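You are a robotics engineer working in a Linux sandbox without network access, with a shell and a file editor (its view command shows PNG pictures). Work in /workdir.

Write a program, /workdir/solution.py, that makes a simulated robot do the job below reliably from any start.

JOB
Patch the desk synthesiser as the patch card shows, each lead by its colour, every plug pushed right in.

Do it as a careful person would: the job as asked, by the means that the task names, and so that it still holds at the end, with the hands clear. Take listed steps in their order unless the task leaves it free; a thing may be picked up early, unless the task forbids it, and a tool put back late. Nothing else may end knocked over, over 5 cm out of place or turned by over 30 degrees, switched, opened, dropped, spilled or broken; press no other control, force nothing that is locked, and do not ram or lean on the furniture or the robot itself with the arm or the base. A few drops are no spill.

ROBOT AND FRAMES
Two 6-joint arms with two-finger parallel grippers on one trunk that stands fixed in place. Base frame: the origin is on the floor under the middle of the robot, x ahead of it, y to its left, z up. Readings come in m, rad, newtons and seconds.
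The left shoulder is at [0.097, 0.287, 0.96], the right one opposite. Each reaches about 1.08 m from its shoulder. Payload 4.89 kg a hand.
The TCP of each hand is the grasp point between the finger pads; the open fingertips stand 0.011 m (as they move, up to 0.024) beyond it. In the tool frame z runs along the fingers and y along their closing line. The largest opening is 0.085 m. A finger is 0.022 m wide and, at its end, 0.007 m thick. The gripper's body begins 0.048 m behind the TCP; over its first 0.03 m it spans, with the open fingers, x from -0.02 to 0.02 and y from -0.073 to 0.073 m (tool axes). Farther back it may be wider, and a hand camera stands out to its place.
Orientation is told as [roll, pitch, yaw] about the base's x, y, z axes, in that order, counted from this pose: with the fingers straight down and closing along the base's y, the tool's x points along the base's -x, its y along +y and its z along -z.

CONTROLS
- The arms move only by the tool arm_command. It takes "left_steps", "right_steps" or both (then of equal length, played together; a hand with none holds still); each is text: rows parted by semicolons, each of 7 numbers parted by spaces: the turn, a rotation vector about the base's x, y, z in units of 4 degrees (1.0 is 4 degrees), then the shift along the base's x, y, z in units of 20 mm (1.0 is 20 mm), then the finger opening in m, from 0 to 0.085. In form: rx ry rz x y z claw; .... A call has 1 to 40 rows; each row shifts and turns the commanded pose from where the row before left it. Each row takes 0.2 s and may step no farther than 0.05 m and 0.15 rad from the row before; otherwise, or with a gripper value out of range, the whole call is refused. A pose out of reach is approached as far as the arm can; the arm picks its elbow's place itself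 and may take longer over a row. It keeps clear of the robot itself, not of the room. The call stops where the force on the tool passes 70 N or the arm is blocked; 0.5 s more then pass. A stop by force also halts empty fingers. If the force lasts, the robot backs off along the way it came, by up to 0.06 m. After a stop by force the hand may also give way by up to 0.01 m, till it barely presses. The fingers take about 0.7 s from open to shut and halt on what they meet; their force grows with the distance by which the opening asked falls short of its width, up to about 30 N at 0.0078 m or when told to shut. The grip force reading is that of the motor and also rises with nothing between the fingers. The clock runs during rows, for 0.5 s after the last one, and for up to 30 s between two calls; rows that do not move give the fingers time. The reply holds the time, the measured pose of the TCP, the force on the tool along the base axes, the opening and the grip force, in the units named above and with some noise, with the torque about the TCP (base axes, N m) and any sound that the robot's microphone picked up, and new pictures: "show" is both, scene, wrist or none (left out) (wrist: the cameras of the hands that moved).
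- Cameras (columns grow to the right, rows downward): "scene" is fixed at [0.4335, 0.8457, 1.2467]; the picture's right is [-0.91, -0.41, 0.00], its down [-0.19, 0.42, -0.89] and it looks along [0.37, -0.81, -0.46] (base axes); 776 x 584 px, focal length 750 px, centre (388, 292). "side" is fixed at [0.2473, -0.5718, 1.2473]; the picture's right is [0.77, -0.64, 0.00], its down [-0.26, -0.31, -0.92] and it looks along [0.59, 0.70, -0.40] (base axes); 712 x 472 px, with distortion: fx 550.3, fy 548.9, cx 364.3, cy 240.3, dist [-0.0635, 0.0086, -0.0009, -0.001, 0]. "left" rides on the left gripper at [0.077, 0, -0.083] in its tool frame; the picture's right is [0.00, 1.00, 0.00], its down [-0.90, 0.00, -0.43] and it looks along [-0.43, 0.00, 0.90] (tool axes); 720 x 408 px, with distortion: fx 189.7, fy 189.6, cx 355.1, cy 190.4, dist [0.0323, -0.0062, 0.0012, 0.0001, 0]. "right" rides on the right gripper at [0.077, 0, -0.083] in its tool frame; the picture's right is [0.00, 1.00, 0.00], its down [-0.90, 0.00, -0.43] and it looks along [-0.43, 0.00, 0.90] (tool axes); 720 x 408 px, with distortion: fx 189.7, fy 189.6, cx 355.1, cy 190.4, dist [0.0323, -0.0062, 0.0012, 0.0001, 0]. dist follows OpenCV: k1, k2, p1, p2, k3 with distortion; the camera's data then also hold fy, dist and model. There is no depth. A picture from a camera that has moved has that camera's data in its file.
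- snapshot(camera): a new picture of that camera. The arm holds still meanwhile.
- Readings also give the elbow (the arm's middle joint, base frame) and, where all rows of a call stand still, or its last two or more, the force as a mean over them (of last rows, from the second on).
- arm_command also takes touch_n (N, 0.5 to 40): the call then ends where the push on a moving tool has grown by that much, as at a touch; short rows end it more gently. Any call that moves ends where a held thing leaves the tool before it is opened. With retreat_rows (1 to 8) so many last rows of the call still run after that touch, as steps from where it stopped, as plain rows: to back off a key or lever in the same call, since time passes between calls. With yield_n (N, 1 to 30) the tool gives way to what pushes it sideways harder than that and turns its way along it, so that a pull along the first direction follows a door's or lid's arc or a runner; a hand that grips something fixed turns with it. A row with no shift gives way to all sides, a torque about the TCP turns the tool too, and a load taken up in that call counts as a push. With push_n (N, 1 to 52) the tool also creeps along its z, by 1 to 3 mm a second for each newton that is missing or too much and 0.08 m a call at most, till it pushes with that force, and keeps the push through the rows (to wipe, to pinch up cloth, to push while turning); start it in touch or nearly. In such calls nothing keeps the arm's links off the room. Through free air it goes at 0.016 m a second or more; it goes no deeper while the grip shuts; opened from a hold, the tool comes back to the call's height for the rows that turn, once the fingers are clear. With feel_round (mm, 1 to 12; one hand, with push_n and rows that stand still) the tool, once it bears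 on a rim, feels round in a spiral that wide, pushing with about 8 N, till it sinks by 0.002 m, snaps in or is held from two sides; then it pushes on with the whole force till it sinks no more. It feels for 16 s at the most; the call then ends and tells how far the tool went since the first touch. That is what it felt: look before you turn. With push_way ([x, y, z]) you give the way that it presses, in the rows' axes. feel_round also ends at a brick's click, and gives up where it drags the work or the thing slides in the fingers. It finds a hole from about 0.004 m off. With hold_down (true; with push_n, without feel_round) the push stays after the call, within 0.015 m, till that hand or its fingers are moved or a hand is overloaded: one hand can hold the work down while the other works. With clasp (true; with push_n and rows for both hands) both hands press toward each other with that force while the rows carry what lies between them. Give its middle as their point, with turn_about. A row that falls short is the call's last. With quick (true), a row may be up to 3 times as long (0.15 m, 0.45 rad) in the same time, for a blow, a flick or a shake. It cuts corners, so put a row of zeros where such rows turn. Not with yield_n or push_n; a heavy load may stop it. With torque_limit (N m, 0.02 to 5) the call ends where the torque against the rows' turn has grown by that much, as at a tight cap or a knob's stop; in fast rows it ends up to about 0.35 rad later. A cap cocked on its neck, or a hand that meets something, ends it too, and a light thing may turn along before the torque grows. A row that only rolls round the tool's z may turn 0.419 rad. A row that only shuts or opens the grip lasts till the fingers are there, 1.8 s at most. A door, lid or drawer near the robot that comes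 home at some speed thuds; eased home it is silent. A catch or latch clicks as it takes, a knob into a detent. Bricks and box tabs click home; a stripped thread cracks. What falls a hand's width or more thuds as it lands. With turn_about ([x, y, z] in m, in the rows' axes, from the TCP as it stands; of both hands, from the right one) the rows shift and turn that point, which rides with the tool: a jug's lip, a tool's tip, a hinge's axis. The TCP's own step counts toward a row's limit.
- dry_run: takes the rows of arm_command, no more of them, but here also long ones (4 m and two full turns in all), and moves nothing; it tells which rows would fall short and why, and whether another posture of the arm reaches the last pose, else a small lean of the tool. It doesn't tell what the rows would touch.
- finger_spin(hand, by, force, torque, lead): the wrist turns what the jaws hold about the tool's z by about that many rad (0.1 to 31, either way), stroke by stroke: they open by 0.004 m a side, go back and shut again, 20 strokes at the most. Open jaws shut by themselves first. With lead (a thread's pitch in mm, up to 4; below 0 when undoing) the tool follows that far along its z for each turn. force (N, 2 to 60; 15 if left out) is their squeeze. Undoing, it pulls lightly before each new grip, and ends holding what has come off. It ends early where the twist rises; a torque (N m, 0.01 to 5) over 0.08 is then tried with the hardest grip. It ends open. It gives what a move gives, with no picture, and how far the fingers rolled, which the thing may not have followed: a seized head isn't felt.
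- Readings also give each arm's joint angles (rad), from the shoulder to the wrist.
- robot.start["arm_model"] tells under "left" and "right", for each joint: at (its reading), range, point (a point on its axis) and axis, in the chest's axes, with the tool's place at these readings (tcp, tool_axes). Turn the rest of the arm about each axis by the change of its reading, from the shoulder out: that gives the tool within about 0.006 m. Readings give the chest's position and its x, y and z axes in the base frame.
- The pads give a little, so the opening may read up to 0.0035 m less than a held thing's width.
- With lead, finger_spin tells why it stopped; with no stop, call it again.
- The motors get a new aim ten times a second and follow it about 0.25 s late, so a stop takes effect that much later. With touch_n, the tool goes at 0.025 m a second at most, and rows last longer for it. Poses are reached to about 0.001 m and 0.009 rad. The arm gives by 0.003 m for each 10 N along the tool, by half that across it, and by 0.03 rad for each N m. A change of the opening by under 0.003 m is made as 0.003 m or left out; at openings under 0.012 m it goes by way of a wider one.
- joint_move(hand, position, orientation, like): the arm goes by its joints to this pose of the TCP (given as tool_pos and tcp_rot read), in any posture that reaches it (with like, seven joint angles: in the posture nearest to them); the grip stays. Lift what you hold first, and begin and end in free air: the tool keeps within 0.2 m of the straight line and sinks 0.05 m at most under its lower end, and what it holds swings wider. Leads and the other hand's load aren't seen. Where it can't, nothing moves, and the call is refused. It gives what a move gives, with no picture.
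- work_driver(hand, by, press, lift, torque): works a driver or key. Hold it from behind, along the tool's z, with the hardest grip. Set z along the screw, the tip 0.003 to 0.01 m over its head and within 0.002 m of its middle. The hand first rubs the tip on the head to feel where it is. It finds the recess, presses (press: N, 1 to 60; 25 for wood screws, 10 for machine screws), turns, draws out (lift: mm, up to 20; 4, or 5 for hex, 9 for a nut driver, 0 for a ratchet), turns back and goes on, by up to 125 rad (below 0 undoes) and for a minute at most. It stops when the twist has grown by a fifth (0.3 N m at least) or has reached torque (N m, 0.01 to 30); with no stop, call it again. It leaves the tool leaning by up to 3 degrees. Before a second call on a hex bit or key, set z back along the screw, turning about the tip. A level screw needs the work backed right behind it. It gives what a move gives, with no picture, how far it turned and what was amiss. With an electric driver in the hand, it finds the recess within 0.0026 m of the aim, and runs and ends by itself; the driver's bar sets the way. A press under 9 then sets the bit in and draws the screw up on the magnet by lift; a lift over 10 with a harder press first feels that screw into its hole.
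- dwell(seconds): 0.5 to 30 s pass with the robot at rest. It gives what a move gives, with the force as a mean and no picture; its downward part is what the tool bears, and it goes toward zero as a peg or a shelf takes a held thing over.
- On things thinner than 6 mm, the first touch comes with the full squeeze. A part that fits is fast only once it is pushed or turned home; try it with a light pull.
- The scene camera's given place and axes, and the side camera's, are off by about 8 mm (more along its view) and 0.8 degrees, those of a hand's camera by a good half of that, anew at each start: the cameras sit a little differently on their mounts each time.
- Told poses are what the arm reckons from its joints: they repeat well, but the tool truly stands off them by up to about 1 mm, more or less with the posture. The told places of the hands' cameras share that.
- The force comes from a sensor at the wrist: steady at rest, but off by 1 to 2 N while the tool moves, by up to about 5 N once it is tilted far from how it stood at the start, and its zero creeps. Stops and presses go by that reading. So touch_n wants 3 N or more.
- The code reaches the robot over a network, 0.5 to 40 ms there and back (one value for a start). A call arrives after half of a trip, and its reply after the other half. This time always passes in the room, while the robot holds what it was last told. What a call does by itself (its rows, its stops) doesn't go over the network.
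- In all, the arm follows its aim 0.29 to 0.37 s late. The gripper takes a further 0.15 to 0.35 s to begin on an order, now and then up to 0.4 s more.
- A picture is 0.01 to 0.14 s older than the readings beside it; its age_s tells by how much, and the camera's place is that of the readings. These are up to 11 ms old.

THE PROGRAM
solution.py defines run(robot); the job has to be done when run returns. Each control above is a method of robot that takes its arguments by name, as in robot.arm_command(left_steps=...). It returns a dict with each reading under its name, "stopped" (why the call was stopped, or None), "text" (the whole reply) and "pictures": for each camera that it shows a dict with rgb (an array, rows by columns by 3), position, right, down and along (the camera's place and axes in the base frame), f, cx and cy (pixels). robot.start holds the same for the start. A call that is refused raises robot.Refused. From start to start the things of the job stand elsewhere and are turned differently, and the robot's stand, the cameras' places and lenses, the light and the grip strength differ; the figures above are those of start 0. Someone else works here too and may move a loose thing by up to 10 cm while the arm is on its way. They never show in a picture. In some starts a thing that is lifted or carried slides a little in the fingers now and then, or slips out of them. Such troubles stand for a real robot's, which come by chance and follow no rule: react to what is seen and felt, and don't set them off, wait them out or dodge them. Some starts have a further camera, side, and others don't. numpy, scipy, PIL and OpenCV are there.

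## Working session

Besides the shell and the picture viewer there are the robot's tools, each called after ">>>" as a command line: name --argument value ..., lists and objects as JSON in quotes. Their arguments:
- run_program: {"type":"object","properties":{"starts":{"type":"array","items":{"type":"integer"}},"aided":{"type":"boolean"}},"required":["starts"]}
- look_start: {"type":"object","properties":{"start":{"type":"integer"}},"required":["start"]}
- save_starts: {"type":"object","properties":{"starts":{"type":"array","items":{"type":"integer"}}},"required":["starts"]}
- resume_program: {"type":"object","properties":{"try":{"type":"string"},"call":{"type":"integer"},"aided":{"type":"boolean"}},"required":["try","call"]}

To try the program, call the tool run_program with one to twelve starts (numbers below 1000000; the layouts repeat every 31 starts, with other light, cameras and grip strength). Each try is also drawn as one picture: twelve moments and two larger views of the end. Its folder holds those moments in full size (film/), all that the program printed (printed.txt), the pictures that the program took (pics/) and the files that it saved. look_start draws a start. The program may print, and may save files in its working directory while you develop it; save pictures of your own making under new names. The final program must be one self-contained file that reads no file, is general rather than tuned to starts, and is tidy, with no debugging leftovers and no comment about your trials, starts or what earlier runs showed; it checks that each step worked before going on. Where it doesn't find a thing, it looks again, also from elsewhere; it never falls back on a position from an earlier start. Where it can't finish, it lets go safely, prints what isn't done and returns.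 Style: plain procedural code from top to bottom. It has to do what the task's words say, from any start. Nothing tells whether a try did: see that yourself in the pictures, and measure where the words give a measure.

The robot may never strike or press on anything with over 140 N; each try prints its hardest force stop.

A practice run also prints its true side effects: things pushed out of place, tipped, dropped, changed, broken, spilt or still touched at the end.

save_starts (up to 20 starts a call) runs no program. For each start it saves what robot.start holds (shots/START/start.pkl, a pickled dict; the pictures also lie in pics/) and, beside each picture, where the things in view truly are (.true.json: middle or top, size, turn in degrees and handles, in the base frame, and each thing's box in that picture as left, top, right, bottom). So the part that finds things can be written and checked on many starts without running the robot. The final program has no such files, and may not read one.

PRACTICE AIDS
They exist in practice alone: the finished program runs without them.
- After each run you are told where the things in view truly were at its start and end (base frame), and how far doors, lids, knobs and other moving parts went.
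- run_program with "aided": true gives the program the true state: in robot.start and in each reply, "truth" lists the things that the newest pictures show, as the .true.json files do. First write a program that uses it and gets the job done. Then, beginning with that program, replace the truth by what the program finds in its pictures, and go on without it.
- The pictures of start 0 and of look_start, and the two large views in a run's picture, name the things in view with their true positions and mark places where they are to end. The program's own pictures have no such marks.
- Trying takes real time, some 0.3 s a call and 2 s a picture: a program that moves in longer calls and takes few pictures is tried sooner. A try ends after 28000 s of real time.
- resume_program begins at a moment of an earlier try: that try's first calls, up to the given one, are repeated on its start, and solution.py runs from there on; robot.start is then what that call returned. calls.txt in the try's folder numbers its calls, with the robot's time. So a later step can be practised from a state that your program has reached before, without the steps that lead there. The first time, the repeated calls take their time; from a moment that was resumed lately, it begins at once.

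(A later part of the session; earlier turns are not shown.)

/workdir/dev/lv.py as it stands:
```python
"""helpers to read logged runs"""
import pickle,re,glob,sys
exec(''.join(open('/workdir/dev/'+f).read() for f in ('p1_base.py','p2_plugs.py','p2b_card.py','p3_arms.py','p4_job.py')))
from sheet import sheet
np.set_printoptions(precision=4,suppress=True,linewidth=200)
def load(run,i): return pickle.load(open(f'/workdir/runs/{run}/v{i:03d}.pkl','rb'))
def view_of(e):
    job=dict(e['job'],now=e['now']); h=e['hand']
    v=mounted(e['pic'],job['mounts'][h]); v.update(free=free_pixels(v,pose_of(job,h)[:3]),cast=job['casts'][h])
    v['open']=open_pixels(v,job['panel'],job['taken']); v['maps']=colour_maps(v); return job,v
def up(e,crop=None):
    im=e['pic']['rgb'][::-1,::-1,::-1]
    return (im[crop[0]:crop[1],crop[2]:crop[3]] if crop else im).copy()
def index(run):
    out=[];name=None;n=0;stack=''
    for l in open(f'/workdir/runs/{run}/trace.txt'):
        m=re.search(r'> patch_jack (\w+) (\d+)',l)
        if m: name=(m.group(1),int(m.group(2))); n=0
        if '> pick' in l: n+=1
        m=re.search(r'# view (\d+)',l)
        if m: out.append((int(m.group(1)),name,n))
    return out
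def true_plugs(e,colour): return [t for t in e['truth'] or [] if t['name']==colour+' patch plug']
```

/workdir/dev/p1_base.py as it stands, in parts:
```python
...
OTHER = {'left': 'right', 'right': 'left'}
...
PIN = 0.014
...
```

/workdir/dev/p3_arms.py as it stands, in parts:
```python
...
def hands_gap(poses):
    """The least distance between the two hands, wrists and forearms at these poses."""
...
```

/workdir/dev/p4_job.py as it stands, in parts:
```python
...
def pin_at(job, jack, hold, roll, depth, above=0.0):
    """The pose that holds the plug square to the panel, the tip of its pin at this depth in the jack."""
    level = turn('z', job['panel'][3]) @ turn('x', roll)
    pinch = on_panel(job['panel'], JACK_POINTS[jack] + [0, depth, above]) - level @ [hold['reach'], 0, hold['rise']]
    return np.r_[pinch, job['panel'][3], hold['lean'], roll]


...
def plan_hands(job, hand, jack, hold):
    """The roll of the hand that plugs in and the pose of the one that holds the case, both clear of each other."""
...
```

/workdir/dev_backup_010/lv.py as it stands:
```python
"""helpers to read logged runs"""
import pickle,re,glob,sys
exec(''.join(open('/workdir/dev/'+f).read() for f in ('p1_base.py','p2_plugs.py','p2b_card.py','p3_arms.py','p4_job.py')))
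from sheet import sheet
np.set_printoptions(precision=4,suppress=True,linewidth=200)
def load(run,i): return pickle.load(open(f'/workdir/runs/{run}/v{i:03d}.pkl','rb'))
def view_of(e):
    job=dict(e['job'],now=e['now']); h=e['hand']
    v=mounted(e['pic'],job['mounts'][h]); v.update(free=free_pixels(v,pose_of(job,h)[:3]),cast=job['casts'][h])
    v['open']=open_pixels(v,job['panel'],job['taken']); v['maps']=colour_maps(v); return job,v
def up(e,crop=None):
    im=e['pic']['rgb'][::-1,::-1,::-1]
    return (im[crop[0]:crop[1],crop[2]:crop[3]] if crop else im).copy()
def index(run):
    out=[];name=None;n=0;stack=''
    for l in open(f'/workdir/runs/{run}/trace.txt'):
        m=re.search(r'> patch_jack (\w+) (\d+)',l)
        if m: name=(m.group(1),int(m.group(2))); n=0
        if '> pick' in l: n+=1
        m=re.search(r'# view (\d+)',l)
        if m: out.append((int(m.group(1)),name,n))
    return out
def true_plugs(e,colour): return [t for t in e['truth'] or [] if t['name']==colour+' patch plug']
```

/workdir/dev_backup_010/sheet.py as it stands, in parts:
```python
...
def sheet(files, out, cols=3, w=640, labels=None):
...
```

```bash
cd /workdir/dev && python3 tr.py 012_start54 012_start47
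```

```text
== 012_start54
 o o
white 7 c28 t42 r54: o P(y0.2 l0.21 r0.00 w24) roll0.000 [-21.8:3 -20.2:7 -20.2:3 B -20.0:1 -49.8:0 -49.6:1 -41.7:4x -41.3:21 -41.1:28 -35.9:21S -36.1:7]
white 4 c65 t108 r208: o P(y-0.2 l0.21 r0.00 w24) roll0.000 [-22.5:4 -20.4:10 -20.4:3 B -19.9:1 -50.1:0 -50.6:0 -41.7:5x -41.3:22 -37.8:20S -38.0:9]
green 6 c100 t172 r375: o P(y0.2 l0.21 r0.00 w24) roll0.000 [-22.5:8 -21.9:10 -21.9:4 B -21.9:1 -49.8:1 -49.3:1 -42.7:4x -42.2:21 -41.7:32 -36.4:22S -36.6:7]
green 0 c136 t237 r542: o P(y-0.4 l0.21 r0.00 w24) roll0.000 [-22.9:3x -22.9:3 B -23.3:1 -50.3:1 -50.1:1 -43.1:2x -41.7:17 -41.5:31 -39.1:29 -34.4:23S -34.7:7]
yellow 2 c172 t303 r710: o P(y0.0 l0.21 r0.00 w24) roll-0.00 [-22.7:5 -20.3:15 -15.8:18S -15.7:6]
yellow 5 c202 t364 r871: o P(y0.8 l0.03 r-0.28 w18) LD o P(y0.9 l0.21 r0.00 w24) roll-0.10 [-24.5:7 -21.1:8 -21.2:4 B -19.6:1 -49.1:1 -49.9:1 -43.1:2x -42.6:14 -41.8:27 -41.0:32 -36.2:26S -36.3:11]
red 1 c254 t462 r1096: o P(y0.0 l0.03 r0.28 w18) LD o P(y0.1 l0.21 r0.00 w24) roll-0.10 [-23.3:6 -22.9:7 -22.9:4 B -22.1:1 -49.8:1 -49.5:0 -43.4:1x -43.2:15 -41.0:24 -36.6:21S -36.8:10]
red 9 c305 t556 r1305: o P(y1.0 l0.21 r0.00 w24) roll-0.70 [-27.6:1x -20.6:3F -20.6:3 -20.5:5 B -20.8:2 -49.5:2 -49.9:2 -41.6:3x -41.4:14 -40.5:24 -36.2:22S -36.2:12]
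blue 3 c342 t634 r1496: o o o o o o P(y0.0 l0.21 r0.00 w24) roll-0.00 [-24.0:3x -24.0:7 -24.0:5 B -23.3:0 -50.1:0 -49.8:1 -45.1:0x -42.9:8 -40.9:20 -40.4:26 -36.2:22S -36.3:12]
blue 10 c393 t729 r1678: o P(y0.6 l0.03 r-0.28 w18) LD o P(y0.6 l0.21 r0.00 w24) roll-0.70 STOP<row 3 (left hand): the arm was blocked; the commanded pose> STOP<row 2 (left hand): the arm was blocked (forearm on somethin> [-29.5:1x -18.3:2F -18.7:2 -18.6:14 -18.0:20 -17.7:17 -17.0:4x -16.7:11 -15.7:16 -15.3:2x -15.2:9 -15.2:14 -14.7:15 -14.7:10 B -14.6:2 -47.5:2 -46.8:2 -37.0:2 -32.8:1 -32.9:1] o o o o o c? o P(y-0.3 l0.03 r0.40 w18) LD o P(y-0.4 l0.21 r0.00 w24)! LD o P(y-0.7 l0.21 r0.00 w24) roll0.000 FAIL LD o P(y-0.4 l0.21 r0.00 w24) roll0.000 [-22.3:5 -22.0:7 -22.0:3 B -21.4:1 -49.6:1 -49.5:1 -43.3:3x -41.9:18 -36.6:16S -36.8:6]
again 5 roll0.000 [ B -24.1:1 -49.4:1 -49.8:1 -45.7:1x -41.2:4 -37.9:14 -37.9:17 -37.8:24 -37.8:32 -36.7:35 -36.6:38 -36.4:46 -36.4:11] True
again 10 roll0.000 [ B -24.1:1 -49.9:2 -50.6:1 -37.5:3 -37.4:17 -37.4:24 -37.4:28 -35.0:29 -35.0:34 -32.1:31 -32.1:11] False
== 012_start47
 o o
blue 3 c28 t42 r55: o P(y0.0 l0.21 r0.00 w24) roll-0.00 [-22.2:6 -21.2:10 -21.2:4 B -20.6:1 -50.6:2 -50.0:1 -42.6:2x -42.2:17 -38.9:25 -37.0:22S -37.2:10]
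blue 10 c64 t110 r222: o P(y0.1 l0.03 r-0.28 w18) LD o P(y0.3 l0.21 r0.00 w24) roll-0.10 [-23.4:8 -22.0:14 -21.8:4 B -20.2:1 -49.4:0 -50.2:2 -43.3:2x -43.0:20 -42.9:34 -37.2:27S -37.3:13]
white 7 c115 t206 r444: o P(y0.1 l0.21 r0.00 w24) roll0.000 [-22.9:3x -22.8:3 -22.8:4 B -22.7:1 -50.2:1 -50.5:1 -44.5:0x -43.9:17 -43.9:33 -40.7:34 -40.6:41 -35.3:30S -35.4:16]
white 4 c154 t282 r633: o P(y-0.4 l0.21 r0.00 w24) roll0.000 [-22.4:4 -22.4:3 B -21.9:1 -49.3:1 -49.6:1 -44.5:4x -43.4:16 -37.4:17S -37.6:8]
yellow 2 c188 t349 r809: o P(y0.0 l0.21 r0.00 w24) roll-0.00 [-22.6:5 -19.7:17 -15.6:15S -15.4:6]
yellow 5 c218 t410 r947: o P(y0.4 l0.21 r0.00 w24) roll-0.00 [-22.3:4 -20.3:10 -20.2:5 B -19.6:0 -49.8:1 -49.8:2 -41.6:2x -41.3:17 -36.4:16S -36.6:6]
green 6 c253 t478 r1105: o P(y0.1 l0.21 r0.00 w24) roll0.000 [-22.7:6 -22.1:8 -22.1:2 B -22.0:1 -50.2:1 -50.1:0 -43.2:3x -42.7:17 -42.8:33 -36.4:24S -36.6:11]
green 0 c290 t552 r1270: o P(y-0.8 l0.21 r0.00 w24) roll0.200 [-22.1:5 -22.1:3 B -22.1:1 -50.1:1 -50.1:1 -43.3:1x -43.1:16 -36.7:17S -36.8:7]
red 1 c324 t621 r1438: o P(y0.0 l0.03 r0.28 w18) LD o P(y0.1 l0.21 r0.00 w24) roll-0.00 [-23.2:6 -22.3:9 -22.3:6 B -21.2:1 -50.3:0 -50.2:2 -43.0:2x -42.6:17 -42.4:34 -36.6:20S -36.7:8]
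red 9 c376 t719 r1624: o P(y0.4 l0.21 r0.00 w24) roll-0.00 [-22.8:6 -19.8:17 -15.8:16S -15.9:5]
again 5 roll-0.00 [ B -23.3:2 -50.6:1 -50.1:1 -46.7:1x -42.1:5 -37.8:11 -37.7:18 -37.7:23 -37.7:29 -36.9:33 -36.7:40 -36.6:43 -33.8:40 -33.9:15] False
again 10 roll0.000 [ B -23.8:1 -49.4:1 -49.4:1 -46.3:3x -40.5:4 -36.6:11 -36.5:15 -36.4:19 -36.2:26 -36.2:31 -33.5:30 -33.6:13] False
```

View /workdir/runs/012_start54/film.png

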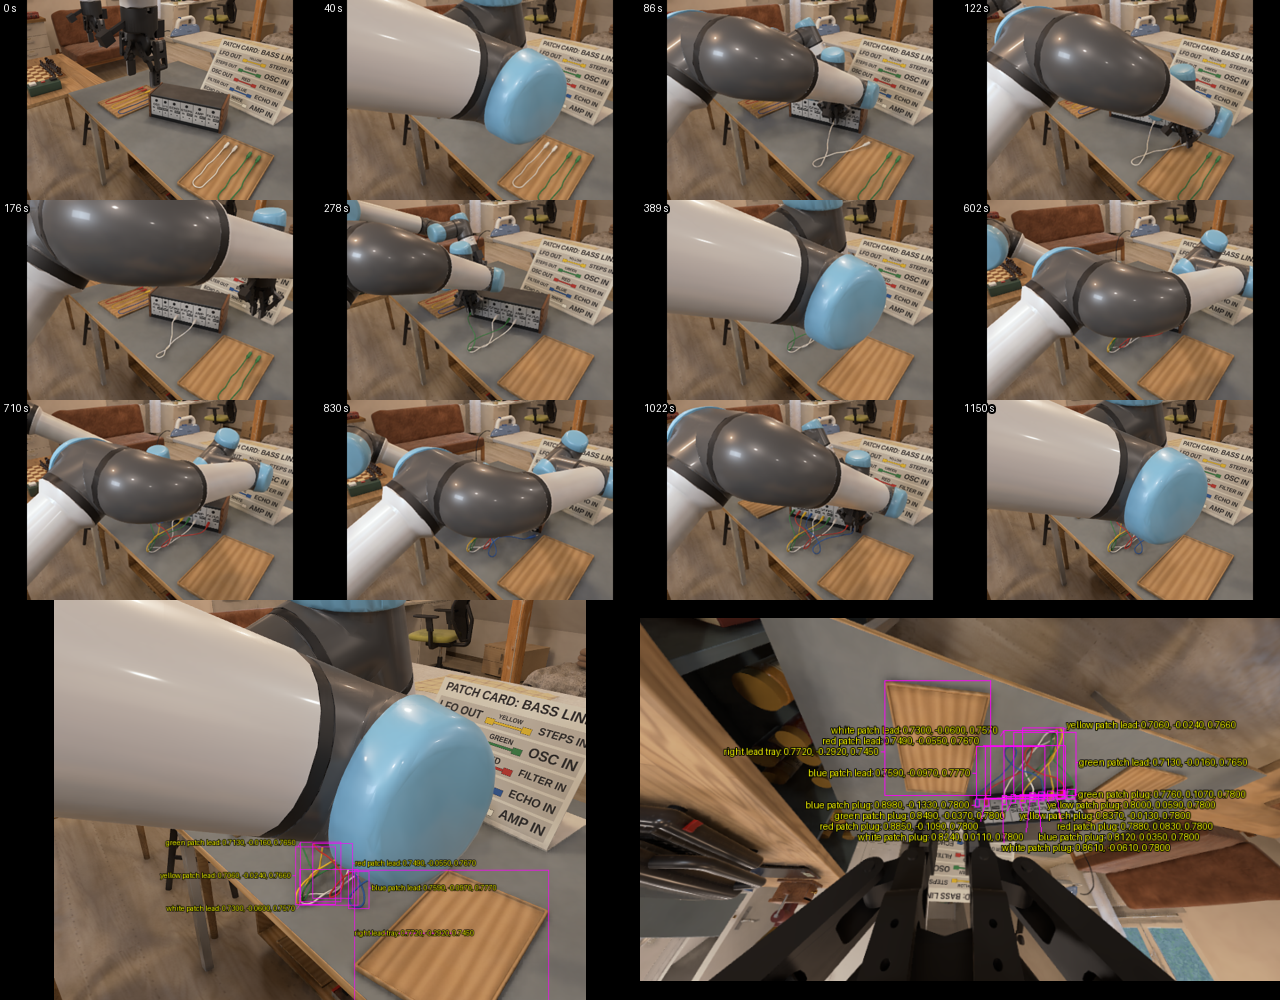

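```bash
cd /workdir/dev && grep -n "blocked" -B8 -A6 ../runs/012_start54/trace.txt | cut -c1-200 | sed 's/^[0-9]*[-:] *//' | head -34; awk '/> push_from_behind/{p=1;n=0;print "--"} p&&/ \. /{n++; if(n>3)print} /< push_from_behind/{p=0}' ../runs/012_start47/trace.txt | sed 's/^ *//; s/stopped in row.*/STOP/' | cut -c1-100 | head -42
```

```text
> push_home left [0.8728 -0.1429 0.7807 0.4474 0.2040 -0.7000] call 426 t 794.2 real 1817
. l 4 P [134.8 -33.1   0. ] [ 25.4  11.8 -40.2] F [-0.5, 0.0, 2.4] w 0.0109  
. l 11 P [135.1 -29.5   0.8] [ 26.   11.6 -39.9] F [-0.4, -1.4, 2.2] w 0.0109 stopped in row 8 (left hand): the force on the tool changed by as much 
. l 5 P [136.9 -18.3   1.6] [ 27.9   8.4 -38.3] F [-1.7, 0.9, 1.1] w 0.0109 stopped in row 5 (left hand): it sank and bears again, or is held from 
. l 3 P [138.2 -18.7   4.2] [ 25.7  11.8 -40.3] F [-0.8, 1.3, 1.2] w 0.0109  
. l 6 P [138.4 -18.6   3.8] [ 25.7  11.1 -40.3] F [-13.6, -2.4, 2.9] w 0.0109  
. l 4 P [139.  -18.    3.5] [ 25.6  10.8 -40.2] F [-19.0, -5.7, 0.2] w 0.0109  
. l 3 P [138.9 -17.7   3.2] [ 25.6  10.5 -40.2] F [-14.1, -8.9, -4.5] w 0.0109  
. l 3 P [139.8 -17.    3.6] [ 25.4  10.5 -40.2] F [-3.5, 1.2, 0.2] w 0.0109 stopped in row 3 (left hand): the arm was blocked; the commanded pose  
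. l 5 P [141.2 -16.7   3.8] [ 25.3  10.2 -40.2] F [-11.2, 0.3, 1.7] w 0.0109  
. l 3 P [141.7 -15.7   4.4] [ 25.1  10.  -40.4] F [-16.4, -0.5, 4.2] w 0.0109  
. l 3 P [141.7 -15.3   4.9] [ 24.9  10.2 -40.5] F [-1.9, 0.8, 1.4] w 0.0109 stopped in row 2 (left hand): the arm was blocked (forearm on somethin 
. l 4 P [142.3 -15.2   4.6] [ 24.9   9.7 -40.4] F [-9.3, -1.8, 2.9] w 0.0109  
. l 3 P [142.4 -15.2   4.6] [ 24.9   9.5 -40.5] F [-13.5, -3.4, 3.5] w 0.0109  
. l 3 P [142.5 -14.7   4.5] [ 24.8   9.5 -40.5] F [-14.3, -4.0, 4.2] w 0.0109  
. l 2 P [142.4 -14.7   4.7] [ 25.    9.5 -40.5] F [-8.5, -4.5, -1.0] w 0.0109  
> push_from_behind left [0.8736 -0.1446 0.7823 0.4474 0.2040 -0.7000] call 441 t 821.0 real 1932
. l 3 P [142.2 -14.6   5.9] [ 25.1  10.1 -40.2] F [-0.8, 1.6, 1.3] w 0.0157  
--
. l 7 P [-54.2 -42.6   0.9] [-4.6 12.  -0.2] F [-2.1, 1.0, 2.1] w 0.0051 STOP
. l 6 P [-53.8 -42.2   0.4] [-4.6 11.2 -0. ] F [-16.8, 4.3, 5.0] w 0.0051  
. l 5 P [-53.7 -38.9   0.9] [-4.6 10.8 -0.1] F [-24.9, 3.4, 8.3] w 0.0051  
. l 3 P [-54.  -37.    1.4] [-4.7 10.9  0.1] F [-21.9, 2.3, 6.5] w 0.0051  ['heard: snap']
. l 3 P [-54.1 -37.2   1.3] [-4.7 11.5  0.1] F [-9.5, 1.7, 3.8] w 0.0051  
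--
. l 7 P [135.  -43.3   0.2] [-4.5 12.1 -5.7] F [-1.6, -0.1, 2.3] w 0.0061 STOP
. l 6 P [135.8 -43.    0. ] [-4.5 11.3 -5.5] F [-19.7, 4.1, 5.2] w 0.0061  
. l 6 P [ 1.362e+02 -4.290e+01 -1.000e-01] [-4.6 10.4 -5.4] F [-33.8, 5.4, 6.0] w 0.0061  
. l 3 P [135.8 -37.2   1.2] [-4.5 10.8 -5.5] F [-26.6, 4.2, 4.9] w 0.0061  ['heard: snap']
. l 3 P [135.5 -37.3   1. ] [-4.5 11.6 -5.6] F [-12.5, 1.9, 4.3] w 0.0061  
--
. r 7 P [ 53.5 -44.5   0.1] [-4.7 11.8  0.2] F [-0.1, 0.1, 0.5] w 0.0048 STOP
. r 6 P [ 53.2 -43.9  -0.2] [-4.6 11.2 -0. ] F [-16.8, 0.5, 2.4] w 0.0045  
. r 6 P [ 53.  -43.9  -0. ] [-4.6 10.3 -0.2] F [-32.5, 1.4, 3.9] w 0.0045  
. r 4 P [ 53.  -40.7   1.2] [-4.5 10.2 -0.2] F [-34.1, 0.9, 6.0] w 0.0045  
. r 3 P [ 53.1 -40.6   1.3] [-4.6  9.9 -0.2] F [-40.9, 1.9, 6.8] w 0.0045  
. r 3 P [ 53.8 -35.3   2.8] [-4.5 10.5 -0.1] F [-29.9, 1.6, 6.0] w 0.0045  ['heard: snap']
. r 4 P [ 53.8 -35.4   2.6] [-4.5 11.2  0.1] F [-15.5, 2.1, 2.5] w 0.0045  
--
. r 7 P [-27.4 -44.5  -1. ] [-4.5 11.5 -0.1] F [-4.2, 1.0, 0.9] w 0.0051 STOP
. r 6 P [-27.6 -43.4   0.1] [-4.5 10.9 -0.3] F [-15.9, 0.8, 2.4] w 0.0048  
. r 6 P [-27.5 -37.4   1.7] [-4.4 10.9 -0.2] F [-17.2, 0.6, 3.6] w 0.0048  ['heard: snap']
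. r 2 P [-27.3 -37.6   1.6] [-4.5 11.5 -0.2] F [-8.1, 1.2, 2.1] w 0.0048  
--
. l 7 P [ -0.4 -41.6   0.6] [-4.2 12.1 -0.2] F [-1.8, 0.6, 1.7] w 0.0058 STOP
. l 6 P [  0.1 -41.3   0.2] [-4.2 11.3  0. ] F [-16.6, 4.0, 3.8] w 0.0058  
. l 5 P [ -0.1 -36.4   1.2] [-4.2 11.4  0. ] F [-15.7, 3.4, 4.3] w 0.0058  ['heard: snap']
. l 2 P [ -0.3 -36.6   1.2] [-4.2 11.9 -0.1] F [-5.5, 1.5, 3.9] w 0.0058  
--
. r 7 P [ 26.7 -43.2   1. ] [-4.4 11.5  0.1] F [-3.2, 0.6, 0.2] w 0.0051 STOP
. r 6 P [ 26.6 -42.7   0.1] [-4.4 11.1 -0.4] F [-16.7, 0.9, 2.5] w 0.0051  
. r 6 P [ 26.1 -42.8   0.3] [-4.3 10.2 -0.5] F [-32.6, 1.0, 5.5] w 0.0051  
. r 3 P [ 26.9 -36.4   2. ] [-4.2 10.7 -0.3] F [-23.7, 0.4, 5.2] w 0.0051  ['heard: snap']
. r 3 P [ 26.9 -36.6   1.8] [-4.2 11.5 -0.2] F [-11.3, 1.5, 1.6] w 0.0051  
--
. r 7 P [-134.8  -43.3   -0.4] [-4.1 11.5 11.5] F [-1.3, 0.0, 0.4] w 0.0061 STOP
. r 6 P [-135.4  -43.1   -0.4] [-4.3 10.9 11.7] F [-15.8, 1.1, 2.7] w 0.0061  
. r 6 P [-135.1  -36.7    1.8] [-4.3 10.9 11.7] F [-17.2, -0.6, 4.0] w 0.0061  ['heard: snap']
. r 2 P [-134.9  -36.8    1.7] [-4.3 11.5 11.9] F [-7.2, 0.9, 3.2] w 0.0061  
--
```

```bash
cd /workdir/dev && grep -n "overview\|loose_plugs\|# view" ../runs/012_start54/trace.txt | head -30 | cut -c1-150 | grep -v "> loose"; python3 - <<'E'
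exec(open("/workdir/dev/lv.py").read())
run='012_start54'
n=len(glob.glob(f'/workdir/runs/{run}/v*.pkl'))
idx=index(run)
sel=[11]+[i for i,nm,k in idx if nm==('blue',3) and k==0][:7]
print(sel)
sheet([up(load(run,i)) for i in sel],'/workdir/view/a.png',cols=3,w=620,labels=sel)
E
```

```text
2:     # view 0
3:     # view 1
4:     # view 2
5:     # view 3
6:     # view 4
7:     # view 5
8:     # view 6
9:     # view 7
10:     # view 8
11:     # view 9
14:     # view 10
17:    > overview [1.0079 -0.2390 0.7807] 0.0000 call 23 t 31.3 real 39
18:       # view 11
19:    < overview <d>
21:    < loose_plugs ()
23:    < loose_plugs ()
25:    < loose_plugs ([0.8780 -0.2992 0.7511 0.1829 -0.0000], [0.8839 -0.3295 0.7511 0.1863 0.0000])
27:    < loose_plugs ()
29:    < loose_plugs ([0.8683 -0.2472 0.7511 0.1591 -0.0000], [0.8625 -0.2168 0.7512 0.1868 -0.0000])
30:    > overview [0.7643 0.2653 0.7807] 0.0000 call 25 t 34.6 real 45
31:       # view 12
32:    < overview <d>
34:    < loose_plugs ([0.9056 0.3907 0.7512 0.0296 -0.0000], [0.9066 0.3588 0.7512 0.0336 -0.0000])
[11, 65, 66, 67, 68, 69, 70, 71]
```

View /workdir/view/a.png

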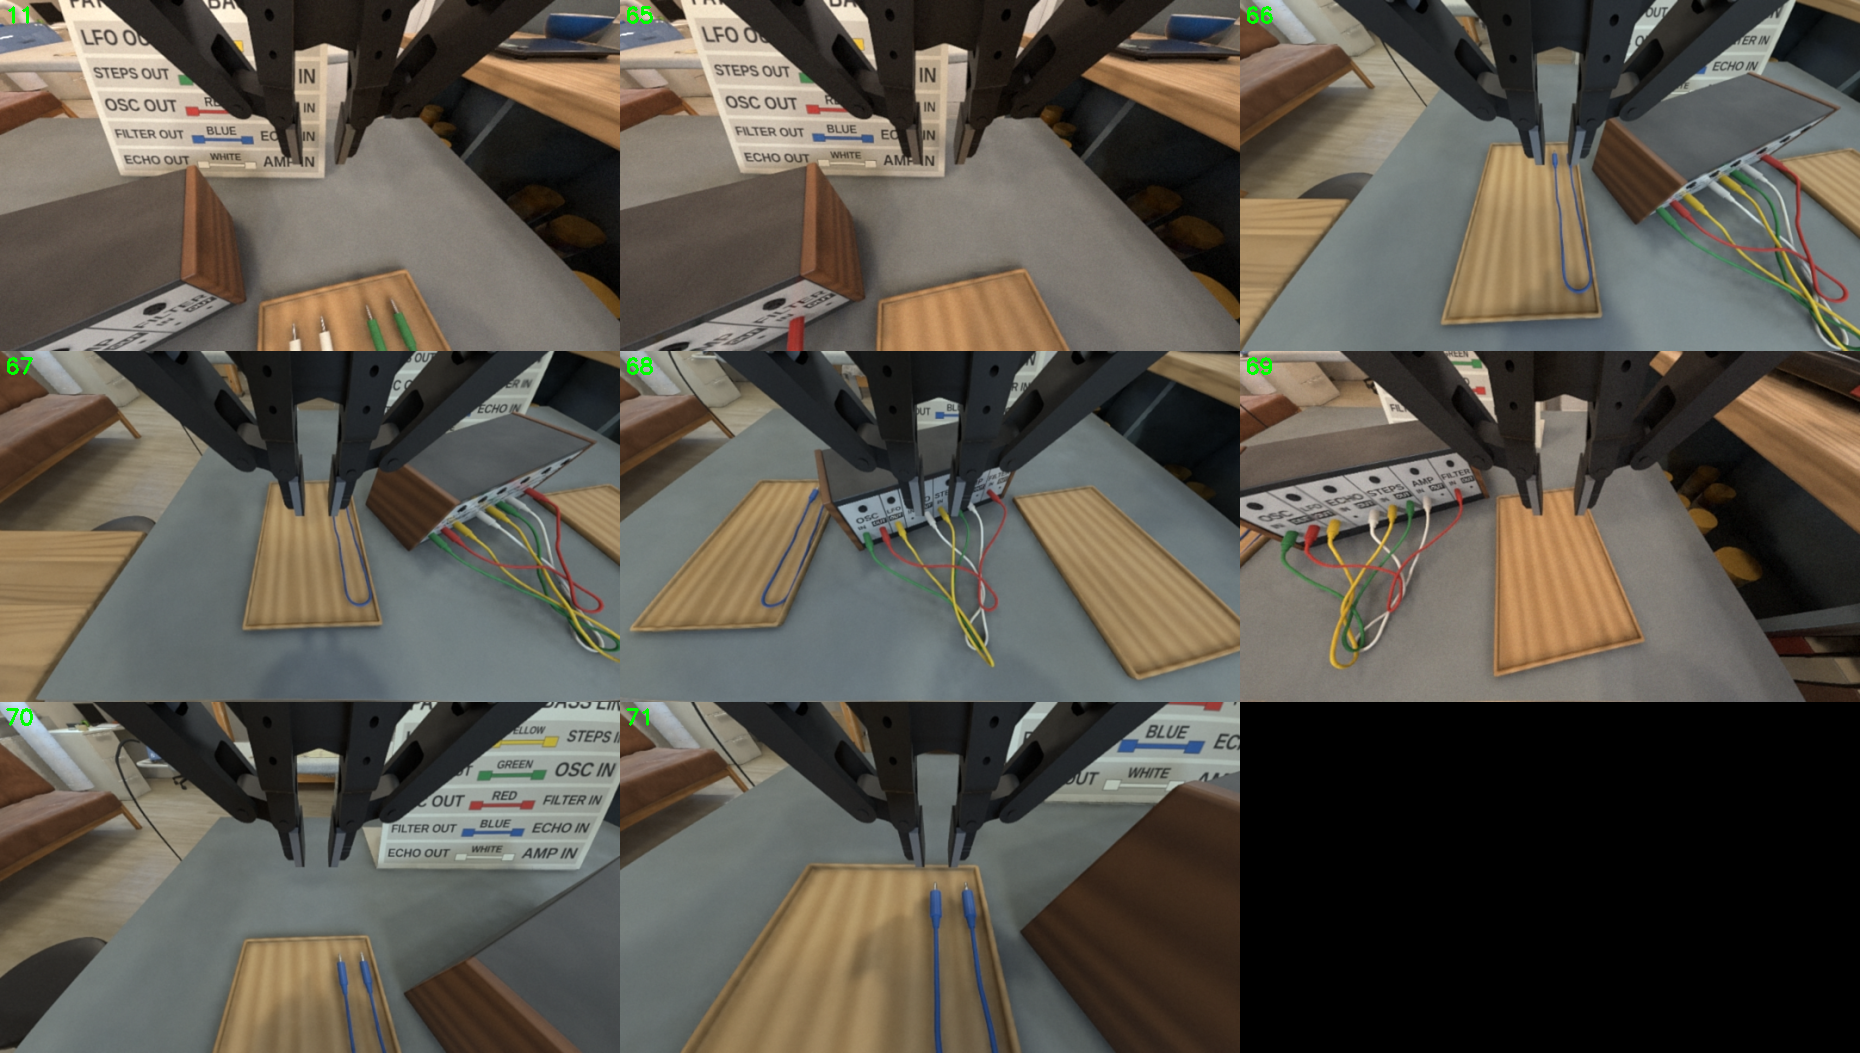

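```bash
cd /workdir/dev && cat t6.py; cat > t10.py <<'E'
exec(open("lv.py").read())
L=pickle.load(open('layouts.pkl','rb'))
hold={'reach':0.03,'rise':-0.0008,'lean':0.21}
rel={1:[],-1:[]}
for k,(panel,plugs) in sorted(L.items()):
    job={'panel':panel}
    P=np.array([t['centre'] for t in plugs.values()])
    for s in (1,-1): rel[s].append(P[np.sign(P[:,1]-panel[1])==s][:,:2].mean(0)-panel[:2])
    out=[]
    for hand,jack in [('left',10),('left',9),('left',5),('right',4),('right',0),('right',10),('left',0)]:
        roll,holder=plan_hands(job,hand,jack,hold)
        if holder is None: out.append('%s%d:none'%(hand[0],jack)); continue
        g=min(hands_gap({hand:p,OTHER[hand]:holder}) for p in [pin_at(job, jack, hold, roll, PIN + 0.005), pin_at(job, jack, hold, roll, -0.04, 0.04)])
        out.append('%s%d:%.1f/%2.0f'%(hand[0],jack,abs(roll),g*1000))
    print('%2d'%k,panel[[0,1,3]].round(2),' '.join(out))
for s in rel: print(s,np.mean(rel[s],0),np.min(rel[s],0),np.max(rel[s],0))
E
python3 t10.py
```

```text
from lv import *
import time
L=pickle.load(open('layouts.pkl','rb'))
hold={'reach':0.03,'rise':0,'lean':0.21}
res={}
for s in range(31):
    job={'panel':L[s][0]}
    for hand,jacks in (('left',(3,10,5,1,9)),('right',(7,4,0))):
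        for j in jacks:
            t=time.time(); roll,p=plan_hands(job,hand,j,hold); t=time.time()-t
            if p is None: print('none',s,j); continue
            W=[pin_at(job,j,hold,roll,PIN),pin_at(job,j,hold,roll,0,0.03)]
            gap=min(hands_gap({OTHER[hand]:p,hand:w}) for w in W)
            V=viewing_pose(job,hand,JACK_POINTS[j,0])
            vg=min(hands_gap({OTHER[hand]:shifted(p,d),hand:V}) for d in (0,0.035*UP,0.075*UP-0.08*heading(p[3])))
            res.setdefault((hand,j),[]).append((gap,vg,from_panel(job['panel'],p[:3])[0]-JACK_POINTS[j,0],abs(p[3]),p[4],abs(p[5]),abs(roll),in_reach(hand,V),t))
            if min(gap,vg)<0.015: print(s,j,L[s][0].round(2),np.round(res[(hand,j)][-1],3))
for k,r in res.items():
    r=np.array(r); print(k,r.min(0).round(3),r.max(0).round(3))
 0 [0.81 0.08 0.11] l10:0.1/32 l9:0.0/39 l5:0.1/40 r4:0.0/34 r0:0.1/37 r10:0.1/34 l0:0.1/34
 1 [ 0.84 -0.02 -0.26] l10:0.0/38 l9:0.0/35 l5:0.1/34 r4:0.0/42 r0:0.5/35 r10:0.0/47 l0:0.0/41
 2 [ 0.83 -0.05  0.13] l10:0.5/37 l9:0.3/37 l5:0.0/35 r4:0.1/34 r0:0.1/38 r10:0.0/47 l0:0.0/42
 3 [ 0.87 -0.02  0.22] l10:0.7/32 l9:0.5/35 l5:0.0/37 r4:0.0/39 r0:0.0/36 r10:0.0/36 l0:0.0/49
 4 [ 0.85 -0.05  0.07] l10:0.5/38 l9:0.2/32 l5:0.0/33 r4:0.0/47 r0:0.0/36 r10:0.0/45 l0:0.1/36
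 5 [ 0.82  0.08 -0.22] l10:0.0/36 l9:0.0/34 l5:0.0/44 r4:0.0/35 r0:0.4/33 r10:0.0/36 l0:0.0/36
 6 [0.83 0.03 0.07] l10:0.1/35 l9:0.0/42 l5:0.0/33 r4:0.0/41 r0:0.1/35 r10:0.0/47 l0:0.1/36
 7 [ 0.83 -0.04 -0.23] l10:0.0/36 l9:0.0/34 l5:0.0/43 r4:0.0/35 r0:0.5/37 r10:0.0/48 l0:0.0/39
 8 [ 0.86 -0.02 -0.12] l10:0.1/37 l9:0.0/43 l5:0.0/41 r4:0.0/47 r0:0.4/34 r10:0.0/40 l0:0.0/46
 9 [0.83 0.01 0.11] l10:0.1/32 l9:0.0/39 l5:0.1/40 r4:0.0/34 r0:0.1/37 r10:0.0/32 l0:0.1/34
10 [0.84 0.   0.05] l10:0.1/36 l9:0.0/43 l5:0.0/34 r4:0.0/47 r0:0.0/35 r10:0.1/42 l0:0.1/36
11 [ 0.81 -0.09  0.1 ] l10:0.3/35 l9:0.2/40 l5:0.1/34 r4:0.0/34 r0:0.1/36 r10:0.0/46 l0:0.0/43
12 [ 0.8  -0.    0.08] l10:0.2/35 l9:0.0/33 l5:0.1/35 r4:0.0/42 r0:0.1/35 r10:0.0/45 l0:0.0/44
13 [ 0.86 -0.11 -0.05] l10:0.6/39 l9:0.5/35 l5:0.0/39 r4:0.1/35 r0:0.4/37 r10:0.0/55 l0:0.0/46
14 [0.85 0.03 0.1 ] l10:0.4/35 l9:0.2/36 l5:0.0/39 r4:0.0/34 r0:0.1/36 r10:0.1/44 l0:0.0/41
15 [0.88 0.06 0.2 ] l10:0.6/33 l9:0.4/37 l5:0.1/35 r4:0.0/38 r0:0.4/39 r10:0.0/50 l0:0.0/45
16 [ 0.81  0.03 -0.07] l10:0.1/35 l9:0.0/41 l5:0.0/40 r4:0.0/34 r0:0.2/36 r10:0.0/44 l0:0.1/43
17 [ 0.85 -0.04 -0.18] l10:0.1/41 l9:0.0/47 l5:0.0/43 r4:0.0/49 r0:0.7/33 r10:0.0/36 l0:0.0/36
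18 [0.84 0.03 0.15] l10:0.5/36 l9:0.3/36 l5:0.0/37 r4:0.0/37 r0:0.0/32 r10:0.0/34 l0:0.0/38
19 [ 0.84  0.01 -0.03] l10:0.1/33 l9:0.0/38 l5:0.0/38 r4:0.0/44 r0:0.1/37 r10:0.1/37 l0:0.0/44
20 [0.83 0.07 0.06] l10:0.1/35 l9:0.0/42 l5:0.0/41 r4:0.0/41 r0:0.2/43 r10:0.0/48 l0:0.0/41
21 [ 0.81  0.04 -0.21] l10:0.0/35 l9:0.0/33 l5:0.0/44 r4:0.0/35 r0:0.3/38 r10:0.0/37 l0:0.0/38
22 [0.83 0.04 0.17] l10:0.2/37 l9:0.0/35 l5:0.0/37 r4:0.0/38 r0:0.0/33 r10:0.0/36 l0:0.0/36
23 [0.86 0.03 0.48] l10:0.6/ 7 l9:0.7/32 l5:0.1/40 r4:0.0/42 r0:0.0/33 r10:0.0/47 l0:0.1/33
24 [ 0.84 -0.01  0.1 ] l10:0.2/41 l9:0.3/38 l5:0.1/40 r4:0.0/34 r0:0.1/36 r10:0.1/44 l0:0.1/34
25 [0.83 0.06 0.2 ] l10:0.5/39 l9:0.3/40 l5:0.0/37 r4:0.0/39 r0:0.1/42 r10:0.0/37 l0:0.0/50
26 [ 0.81  0.08 -0.18] l10:0.0/34 l9:0.0/47 l5:0.0/43 r4:0.0/37 r0:0.3/40 r10:0.0/39 l0:0.0/49
27 [0.83 0.01 0.04] l10:0.1/37 l9:0.0/44 l5:0.0/35 r4:0.0/46 r0:0.1/33 r10:0.1/41 l0:0.1/37
28 [ 0.86  0.04 -0.41] l10:0.0/47 l9:0.0/40 l5:0.0/37 r4:0.2/33 r0:0.7/25 r10:0.0/42 l0:0.0/43
29 [ 0.81 -0.11  0.19] l10:0.5/35 l9:0.3/35 l5:0.0/42 r4:0.1/36 r0:0.0/34 r10:0.0/49 l0:0.0/38
30 [ 0.82  0.03 -0.24] l10:0.0/37 l9:0.0/34 l5:0.0/45 r4:0.0/33 r0:0.2/33 r10:0.0/35 l0:0.0/40
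1 [0.0748 0.3036] [-0.0048  0.2828] [0.1405 0.3402]
-1 [ 0.0518 -0.3008] [ 0.0115 -0.3385] [ 0.1    -0.2635]
```

```bash
cd /workdir/dev && ls ../runs/012_start54/film | head -20; grep -n "call 42[0-6]" ../runs/012_start54/trace.txt | cut -c1-170; grep -n "plan_hands" ../runs/012_start54/trace.txt | sed -n 15,22p | cut -c1-150; sed -n 427,437p ../runs/012_start54/calls.txt | cut -c1-300
```

```text
00_0s.png
01_40s.png
02_86s.png
03_122s.png
04_176s.png
05_278s.png
06_389s.png
07_602s.png
08_710s.png
09_830s.png
10_1022s.png
11_1150s.png
759:        > feel_floor right [0.9747 -0.0996 0.8657 1.1000 0.5000 0.0000] 0.8597 call 420 t 782.8 real 1780
764:      > update_panel left call 423 t 789.7 real 1792
767:      > held_colour left <d> {reach:0.0300, rise:-0.0000, lean:0.2040} call 424 t 789.7 real 1793
770:      > push_home left [0.8728 -0.1429 0.7807 0.4474 0.2040 -0.7000] call 426 t 794.2 real 1817
571:      > plan_hands left 9 {reach:0.0300, rise:-0.0006, lean:0.2090} call 316 t 581.7 real 1355
572:      < plan_hands (-0.7000, [0.9741 -0.0998 0.8657 1.1000 0.5000 0.0000])
662:      > plan_hands left 3 {reach:0.0300, rise:-0.0008, lean:0.2100} call 367 t 682.0 real 1556
663:      < plan_hands (-0.0000, [0.9397 -0.0277 0.8657 1.1000 0.5000 0.0000])
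755:      > plan_hands left 10 {reach:0.0300, rise:-0.0000, lean:0.2040} call 419 t 778.2 real 1769
756:      < plan_hands (-0.7000, [0.9747 -0.0996 0.8657 1.1000 0.5000 0.0000])
911:      > plan_hands right 10 {reach:0.0300, rise:-0.0006, lean:0.2080} call 509 t 938.6 real 2145
912:      < plan_hands (0.0000, [0.9418 -0.0267 0.8657 -1.1000 0.5000 -0.0000])
427 795.7 s arm_command
428 797.9 s arm_command
429 805.2 s arm_command
430 806.4 s arm_command
431 808.2 s arm_command
432 809.7 s arm_command
433 810.9 s arm_command
434 812.3 s arm_command
435 814.0 s arm_command
436 815.2 s arm_command
437 816.0 s arm_command
```

```bash
cd /workdir/dev && sed -n '800,935p' ../runs/012_start54/trace.txt | grep -v " \. \|> loose\|update_panel\|feel_floor\|carry" | sed 's/^ *//; s/ t [0-9.]* real.*//' | cut -c1-150 | head -90
```

```text
< check_jacks None
> overview [0.8527 0.2682 0.7511] -0.0000 call 453
# view 84
< overview <d>
< loose_plugs ()
> overview [1.0112 -0.2376 0.7807] 0.0000 call 455
# view 85
< overview <d>
< loose_plugs ()
> overview [0.7659 0.2658 0.7807] -0.0000 call 458
# view 86
< overview <d>
< loose_plugs ()
> overview [0.7200 0.3000 0.0000] -0.0000 call 461
# view 87
< overview <d>
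< loose_plugs ()
> overview [0.7200 0.0000 0.0000] -0.0000 call 463
# view 88
< overview <d>
< loose_plugs ([0.7959 0.0168 0.7462 0.6533 0.0000])
> close_look blue [0.7959 0.0168 0.7462 0.6533 0.0000] call 465
# view 89
< loose_plugs ()
< close_look None
> overview [0.7200 -0.3000 0.0000] 0.0000 call 467
# view 90
< overview <d>
< loose_plugs ([0.8664 -0.1457 0.7462 -0.2773 0.0000])
> close_look blue [0.8664 -0.1457 0.7462 -0.2773 0.0000] call 470
# view 91
< loose_plugs ([0.8675 -0.1464 0.7462 -0.2711 -0.0000])
< close_look (right, <d>, [0.8675 -0.1464 0.7462 -0.2711 -0.0000])
> choose_grips right <d> [0.8675 -0.1464 0.7462 -0.2711 -0.0000] call 472
< choose_grips (([0.8646 -0.1456 0.7462 -0.2711 0.0300 0.4000], 0.0180, False), ([0.8646 -0.1456 0.7462 -0.2711 0.0300 0.6000], 0.0180, False))
> pick right [0.8675 -0.1464 0.7462 -0.2711 -0.0000] [0.8646 -0.1456 0.7462 -0.2711 0.0300 0.4000] 0.0180 call 472
< pick -0.0032
> lay_down right <d> 0.0350 call 477
< lay_down [0.8742 -0.2052 0.7512 -0.0816 0.2100 0.0000]
> overview [0.8742 -0.2052 0.7512] 0.0000 call 483
# view 92
< overview <d>
< loose_plugs ([0.8769 -0.2037 0.7511 -0.3739 -0.0000])
> close_look blue [0.8769 -0.2037 0.7511 -0.3739 -0.0000] call 485
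# view 93
< loose_plugs ([0.8765 -0.2041 0.7511 -0.3788 -0.0000])
< close_look (right, <d>, [0.8765 -0.2041 0.7511 -0.3788 -0.0000])
> choose_grips right <d> [0.8765 -0.2041 0.7511 -0.3788 -0.0000] call 487
< choose_grips (([0.8737 -0.2030 0.7511 -0.3788 0.2100 0.0000], 0.0240, True), ([0.8737 -0.2030 0.7511 -0.3788 0.2100 0.0000], 0.0180, True), ([0.8737
> pick right [0.8765 -0.2041 0.7511 -0.3788 -0.0000] [0.8737 -0.2030 0.7511 -0.3788 0.2100 0.0000] 0.0240 call 487
< pick None
> lay_down right <d> 0.0350 call 492
< lay_down [0.8536 -0.2330 0.7512 -0.3780 0.2100 0.0000]
> overview [0.8536 -0.2330 0.7512] 0.0000 call 498
# view 94
< overview <d>
< loose_plugs ([0.8539 -0.2332 0.7512 -0.7328 -0.0000])
> close_look blue [0.8539 -0.2332 0.7512 -0.7328 -0.0000] call 500
# view 95
< loose_plugs ([0.8539 -0.2334 0.7511 -0.7394 -0.0000])
< close_look (right, <d>, [0.8539 -0.2334 0.7511 -0.7394 -0.0000])
> choose_grips right <d> [0.8539 -0.2334 0.7511 -0.7394 -0.0000] call 502
< choose_grips (([0.8517 -0.2313 0.7511 -0.7394 0.2100 0.0000], 0.0240, True), ([0.8517 -0.2313 0.7511 -0.7394 0.2100 0.0000], 0.0180, True), ([0.8517
> pick right [0.8539 -0.2334 0.7511 -0.7394 -0.0000] [0.8517 -0.2313 0.7511 -0.7394 0.2100 0.0000] 0.0240 call 502
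< pick -0.0006
> plug_in right blue 10 {reach:0.0300, rise:-0.0006, lean:0.2080} call 507
# view 96
> plan_hands right 10 {reach:0.0300, rise:-0.0006, lean:0.2080} call 509
< plan_hands (0.0000, [0.9418 -0.0267 0.8657 -1.1000 0.5000 -0.0000])
> hold_case left [0.9418 -0.0267 0.8657 -1.1000 0.5000 -0.0000] call 509
< hold_case True
# view 97
> held_colour right <d> {reach:0.0300, rise:-0.0006, lean:0.2080} call 514
< held_colour white
< plug_in None
> put_back right blue 10 call 514
# view 98
> lay_down right <d> 0.0750 call 520
< lay_down [0.8215 -0.2187 0.7512 0.4560 0.2100 0.0000]
< put_back None
```

```bash
cd /workdir/dev && python3 - <<'E'
exec(open("/workdir/dev/lv.py").read())
run='012_start54'
sel=[82,83,85,91,93,97]
sheet([up(load(run,i),(100,408,150,570)) for i in sel],'/workdir/view/a.png',cols=3,w=630,labels=sel)
for i in (81,82,83,97):
    e=load(run,i); print(i,e['tag'],e['job']['panel'],e['job']['casts'],[(t['centre'],t['yaw'],t['tilt']) for t in true_plugs(e,'blue')], [t for t in e['truth'] if 'synth' in t['name']])
E
```

```text
81 patch_jack/plug_in/update_panel [ 0.8419 -0.0082  0.7807  0.449 ] {'left': array([0.9305, 1.0258, 1.0437], dtype=float32), 'right': array([1.0527, 1.0055, 0.9419], dtype=float32)} [([0.809, 0.036, 0.78], -64.0, 90), ([0.754, -0.071, 0.87], 26.0, 108)] [{'name': 'desk synthesiser', 'centre': [0.899, 0.019, 0.799], 'size': [0.32, 0.134, 0.119], 'yaw': -64.0, 'tilt': 0, 'foot_top_z': [0.74, 0.859]}]
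82 patch_jack/plug_in [ 0.8414 -0.0082  0.7807  0.4474] {'left': array([0.9305, 1.0258, 1.0437], dtype=float32), 'right': array([1.0527, 1.0055, 0.9419], dtype=float32)} [([0.863, -0.148, 0.779], -67.0, 89)] [{'name': 'desk synthesiser', 'centre': [0.899, 0.019, 0.799], 'size': [0.32, 0.134, 0.119], 'yaw': -64.0, 'tilt': 0, 'foot_top_z': [0.74, 0.859]}]
83 patch_jack/check_jacks/update_panel [ 0.8414 -0.0082  0.7807  0.4474] {'left': array([0.9305, 1.0258, 1.0437], dtype=float32), 'right': array([1.0527, 1.0055, 0.9419], dtype=float32)} [([0.81, 0.036, 0.78], -64.0, 90), ([0.869, -0.147, 0.746], 75.0, 90)] [{'name': 'desk synthesiser', 'centre': [0.901, 0.02, 0.799], 'size': [0.32, 0.134, 0.119], 'yaw': -64.0, 'tilt': 0, 'foot_top_z': [0.74, 0.859]}]
97 patch_jack/plug_in/update_panel [ 0.8436 -0.0079  0.7807  0.4541] {'left': array([0.9305, 1.0258, 1.0437], dtype=float32), 'right': array([1.0527, 1.0055, 0.9419], dtype=float32)} [([0.81, 0.036, 0.78], -64.0, 90), ([0.8, -0.151, 0.871], 122.0, 109)] [{'name': 'desk synthesiser', 'centre': [0.901, 0.02, 0.799], 'size': [0.32, 0.134, 0.119], 'yaw': -64.0, 'tilt': 0, 'foot_top_z': [0.74, 0.859]}]
```

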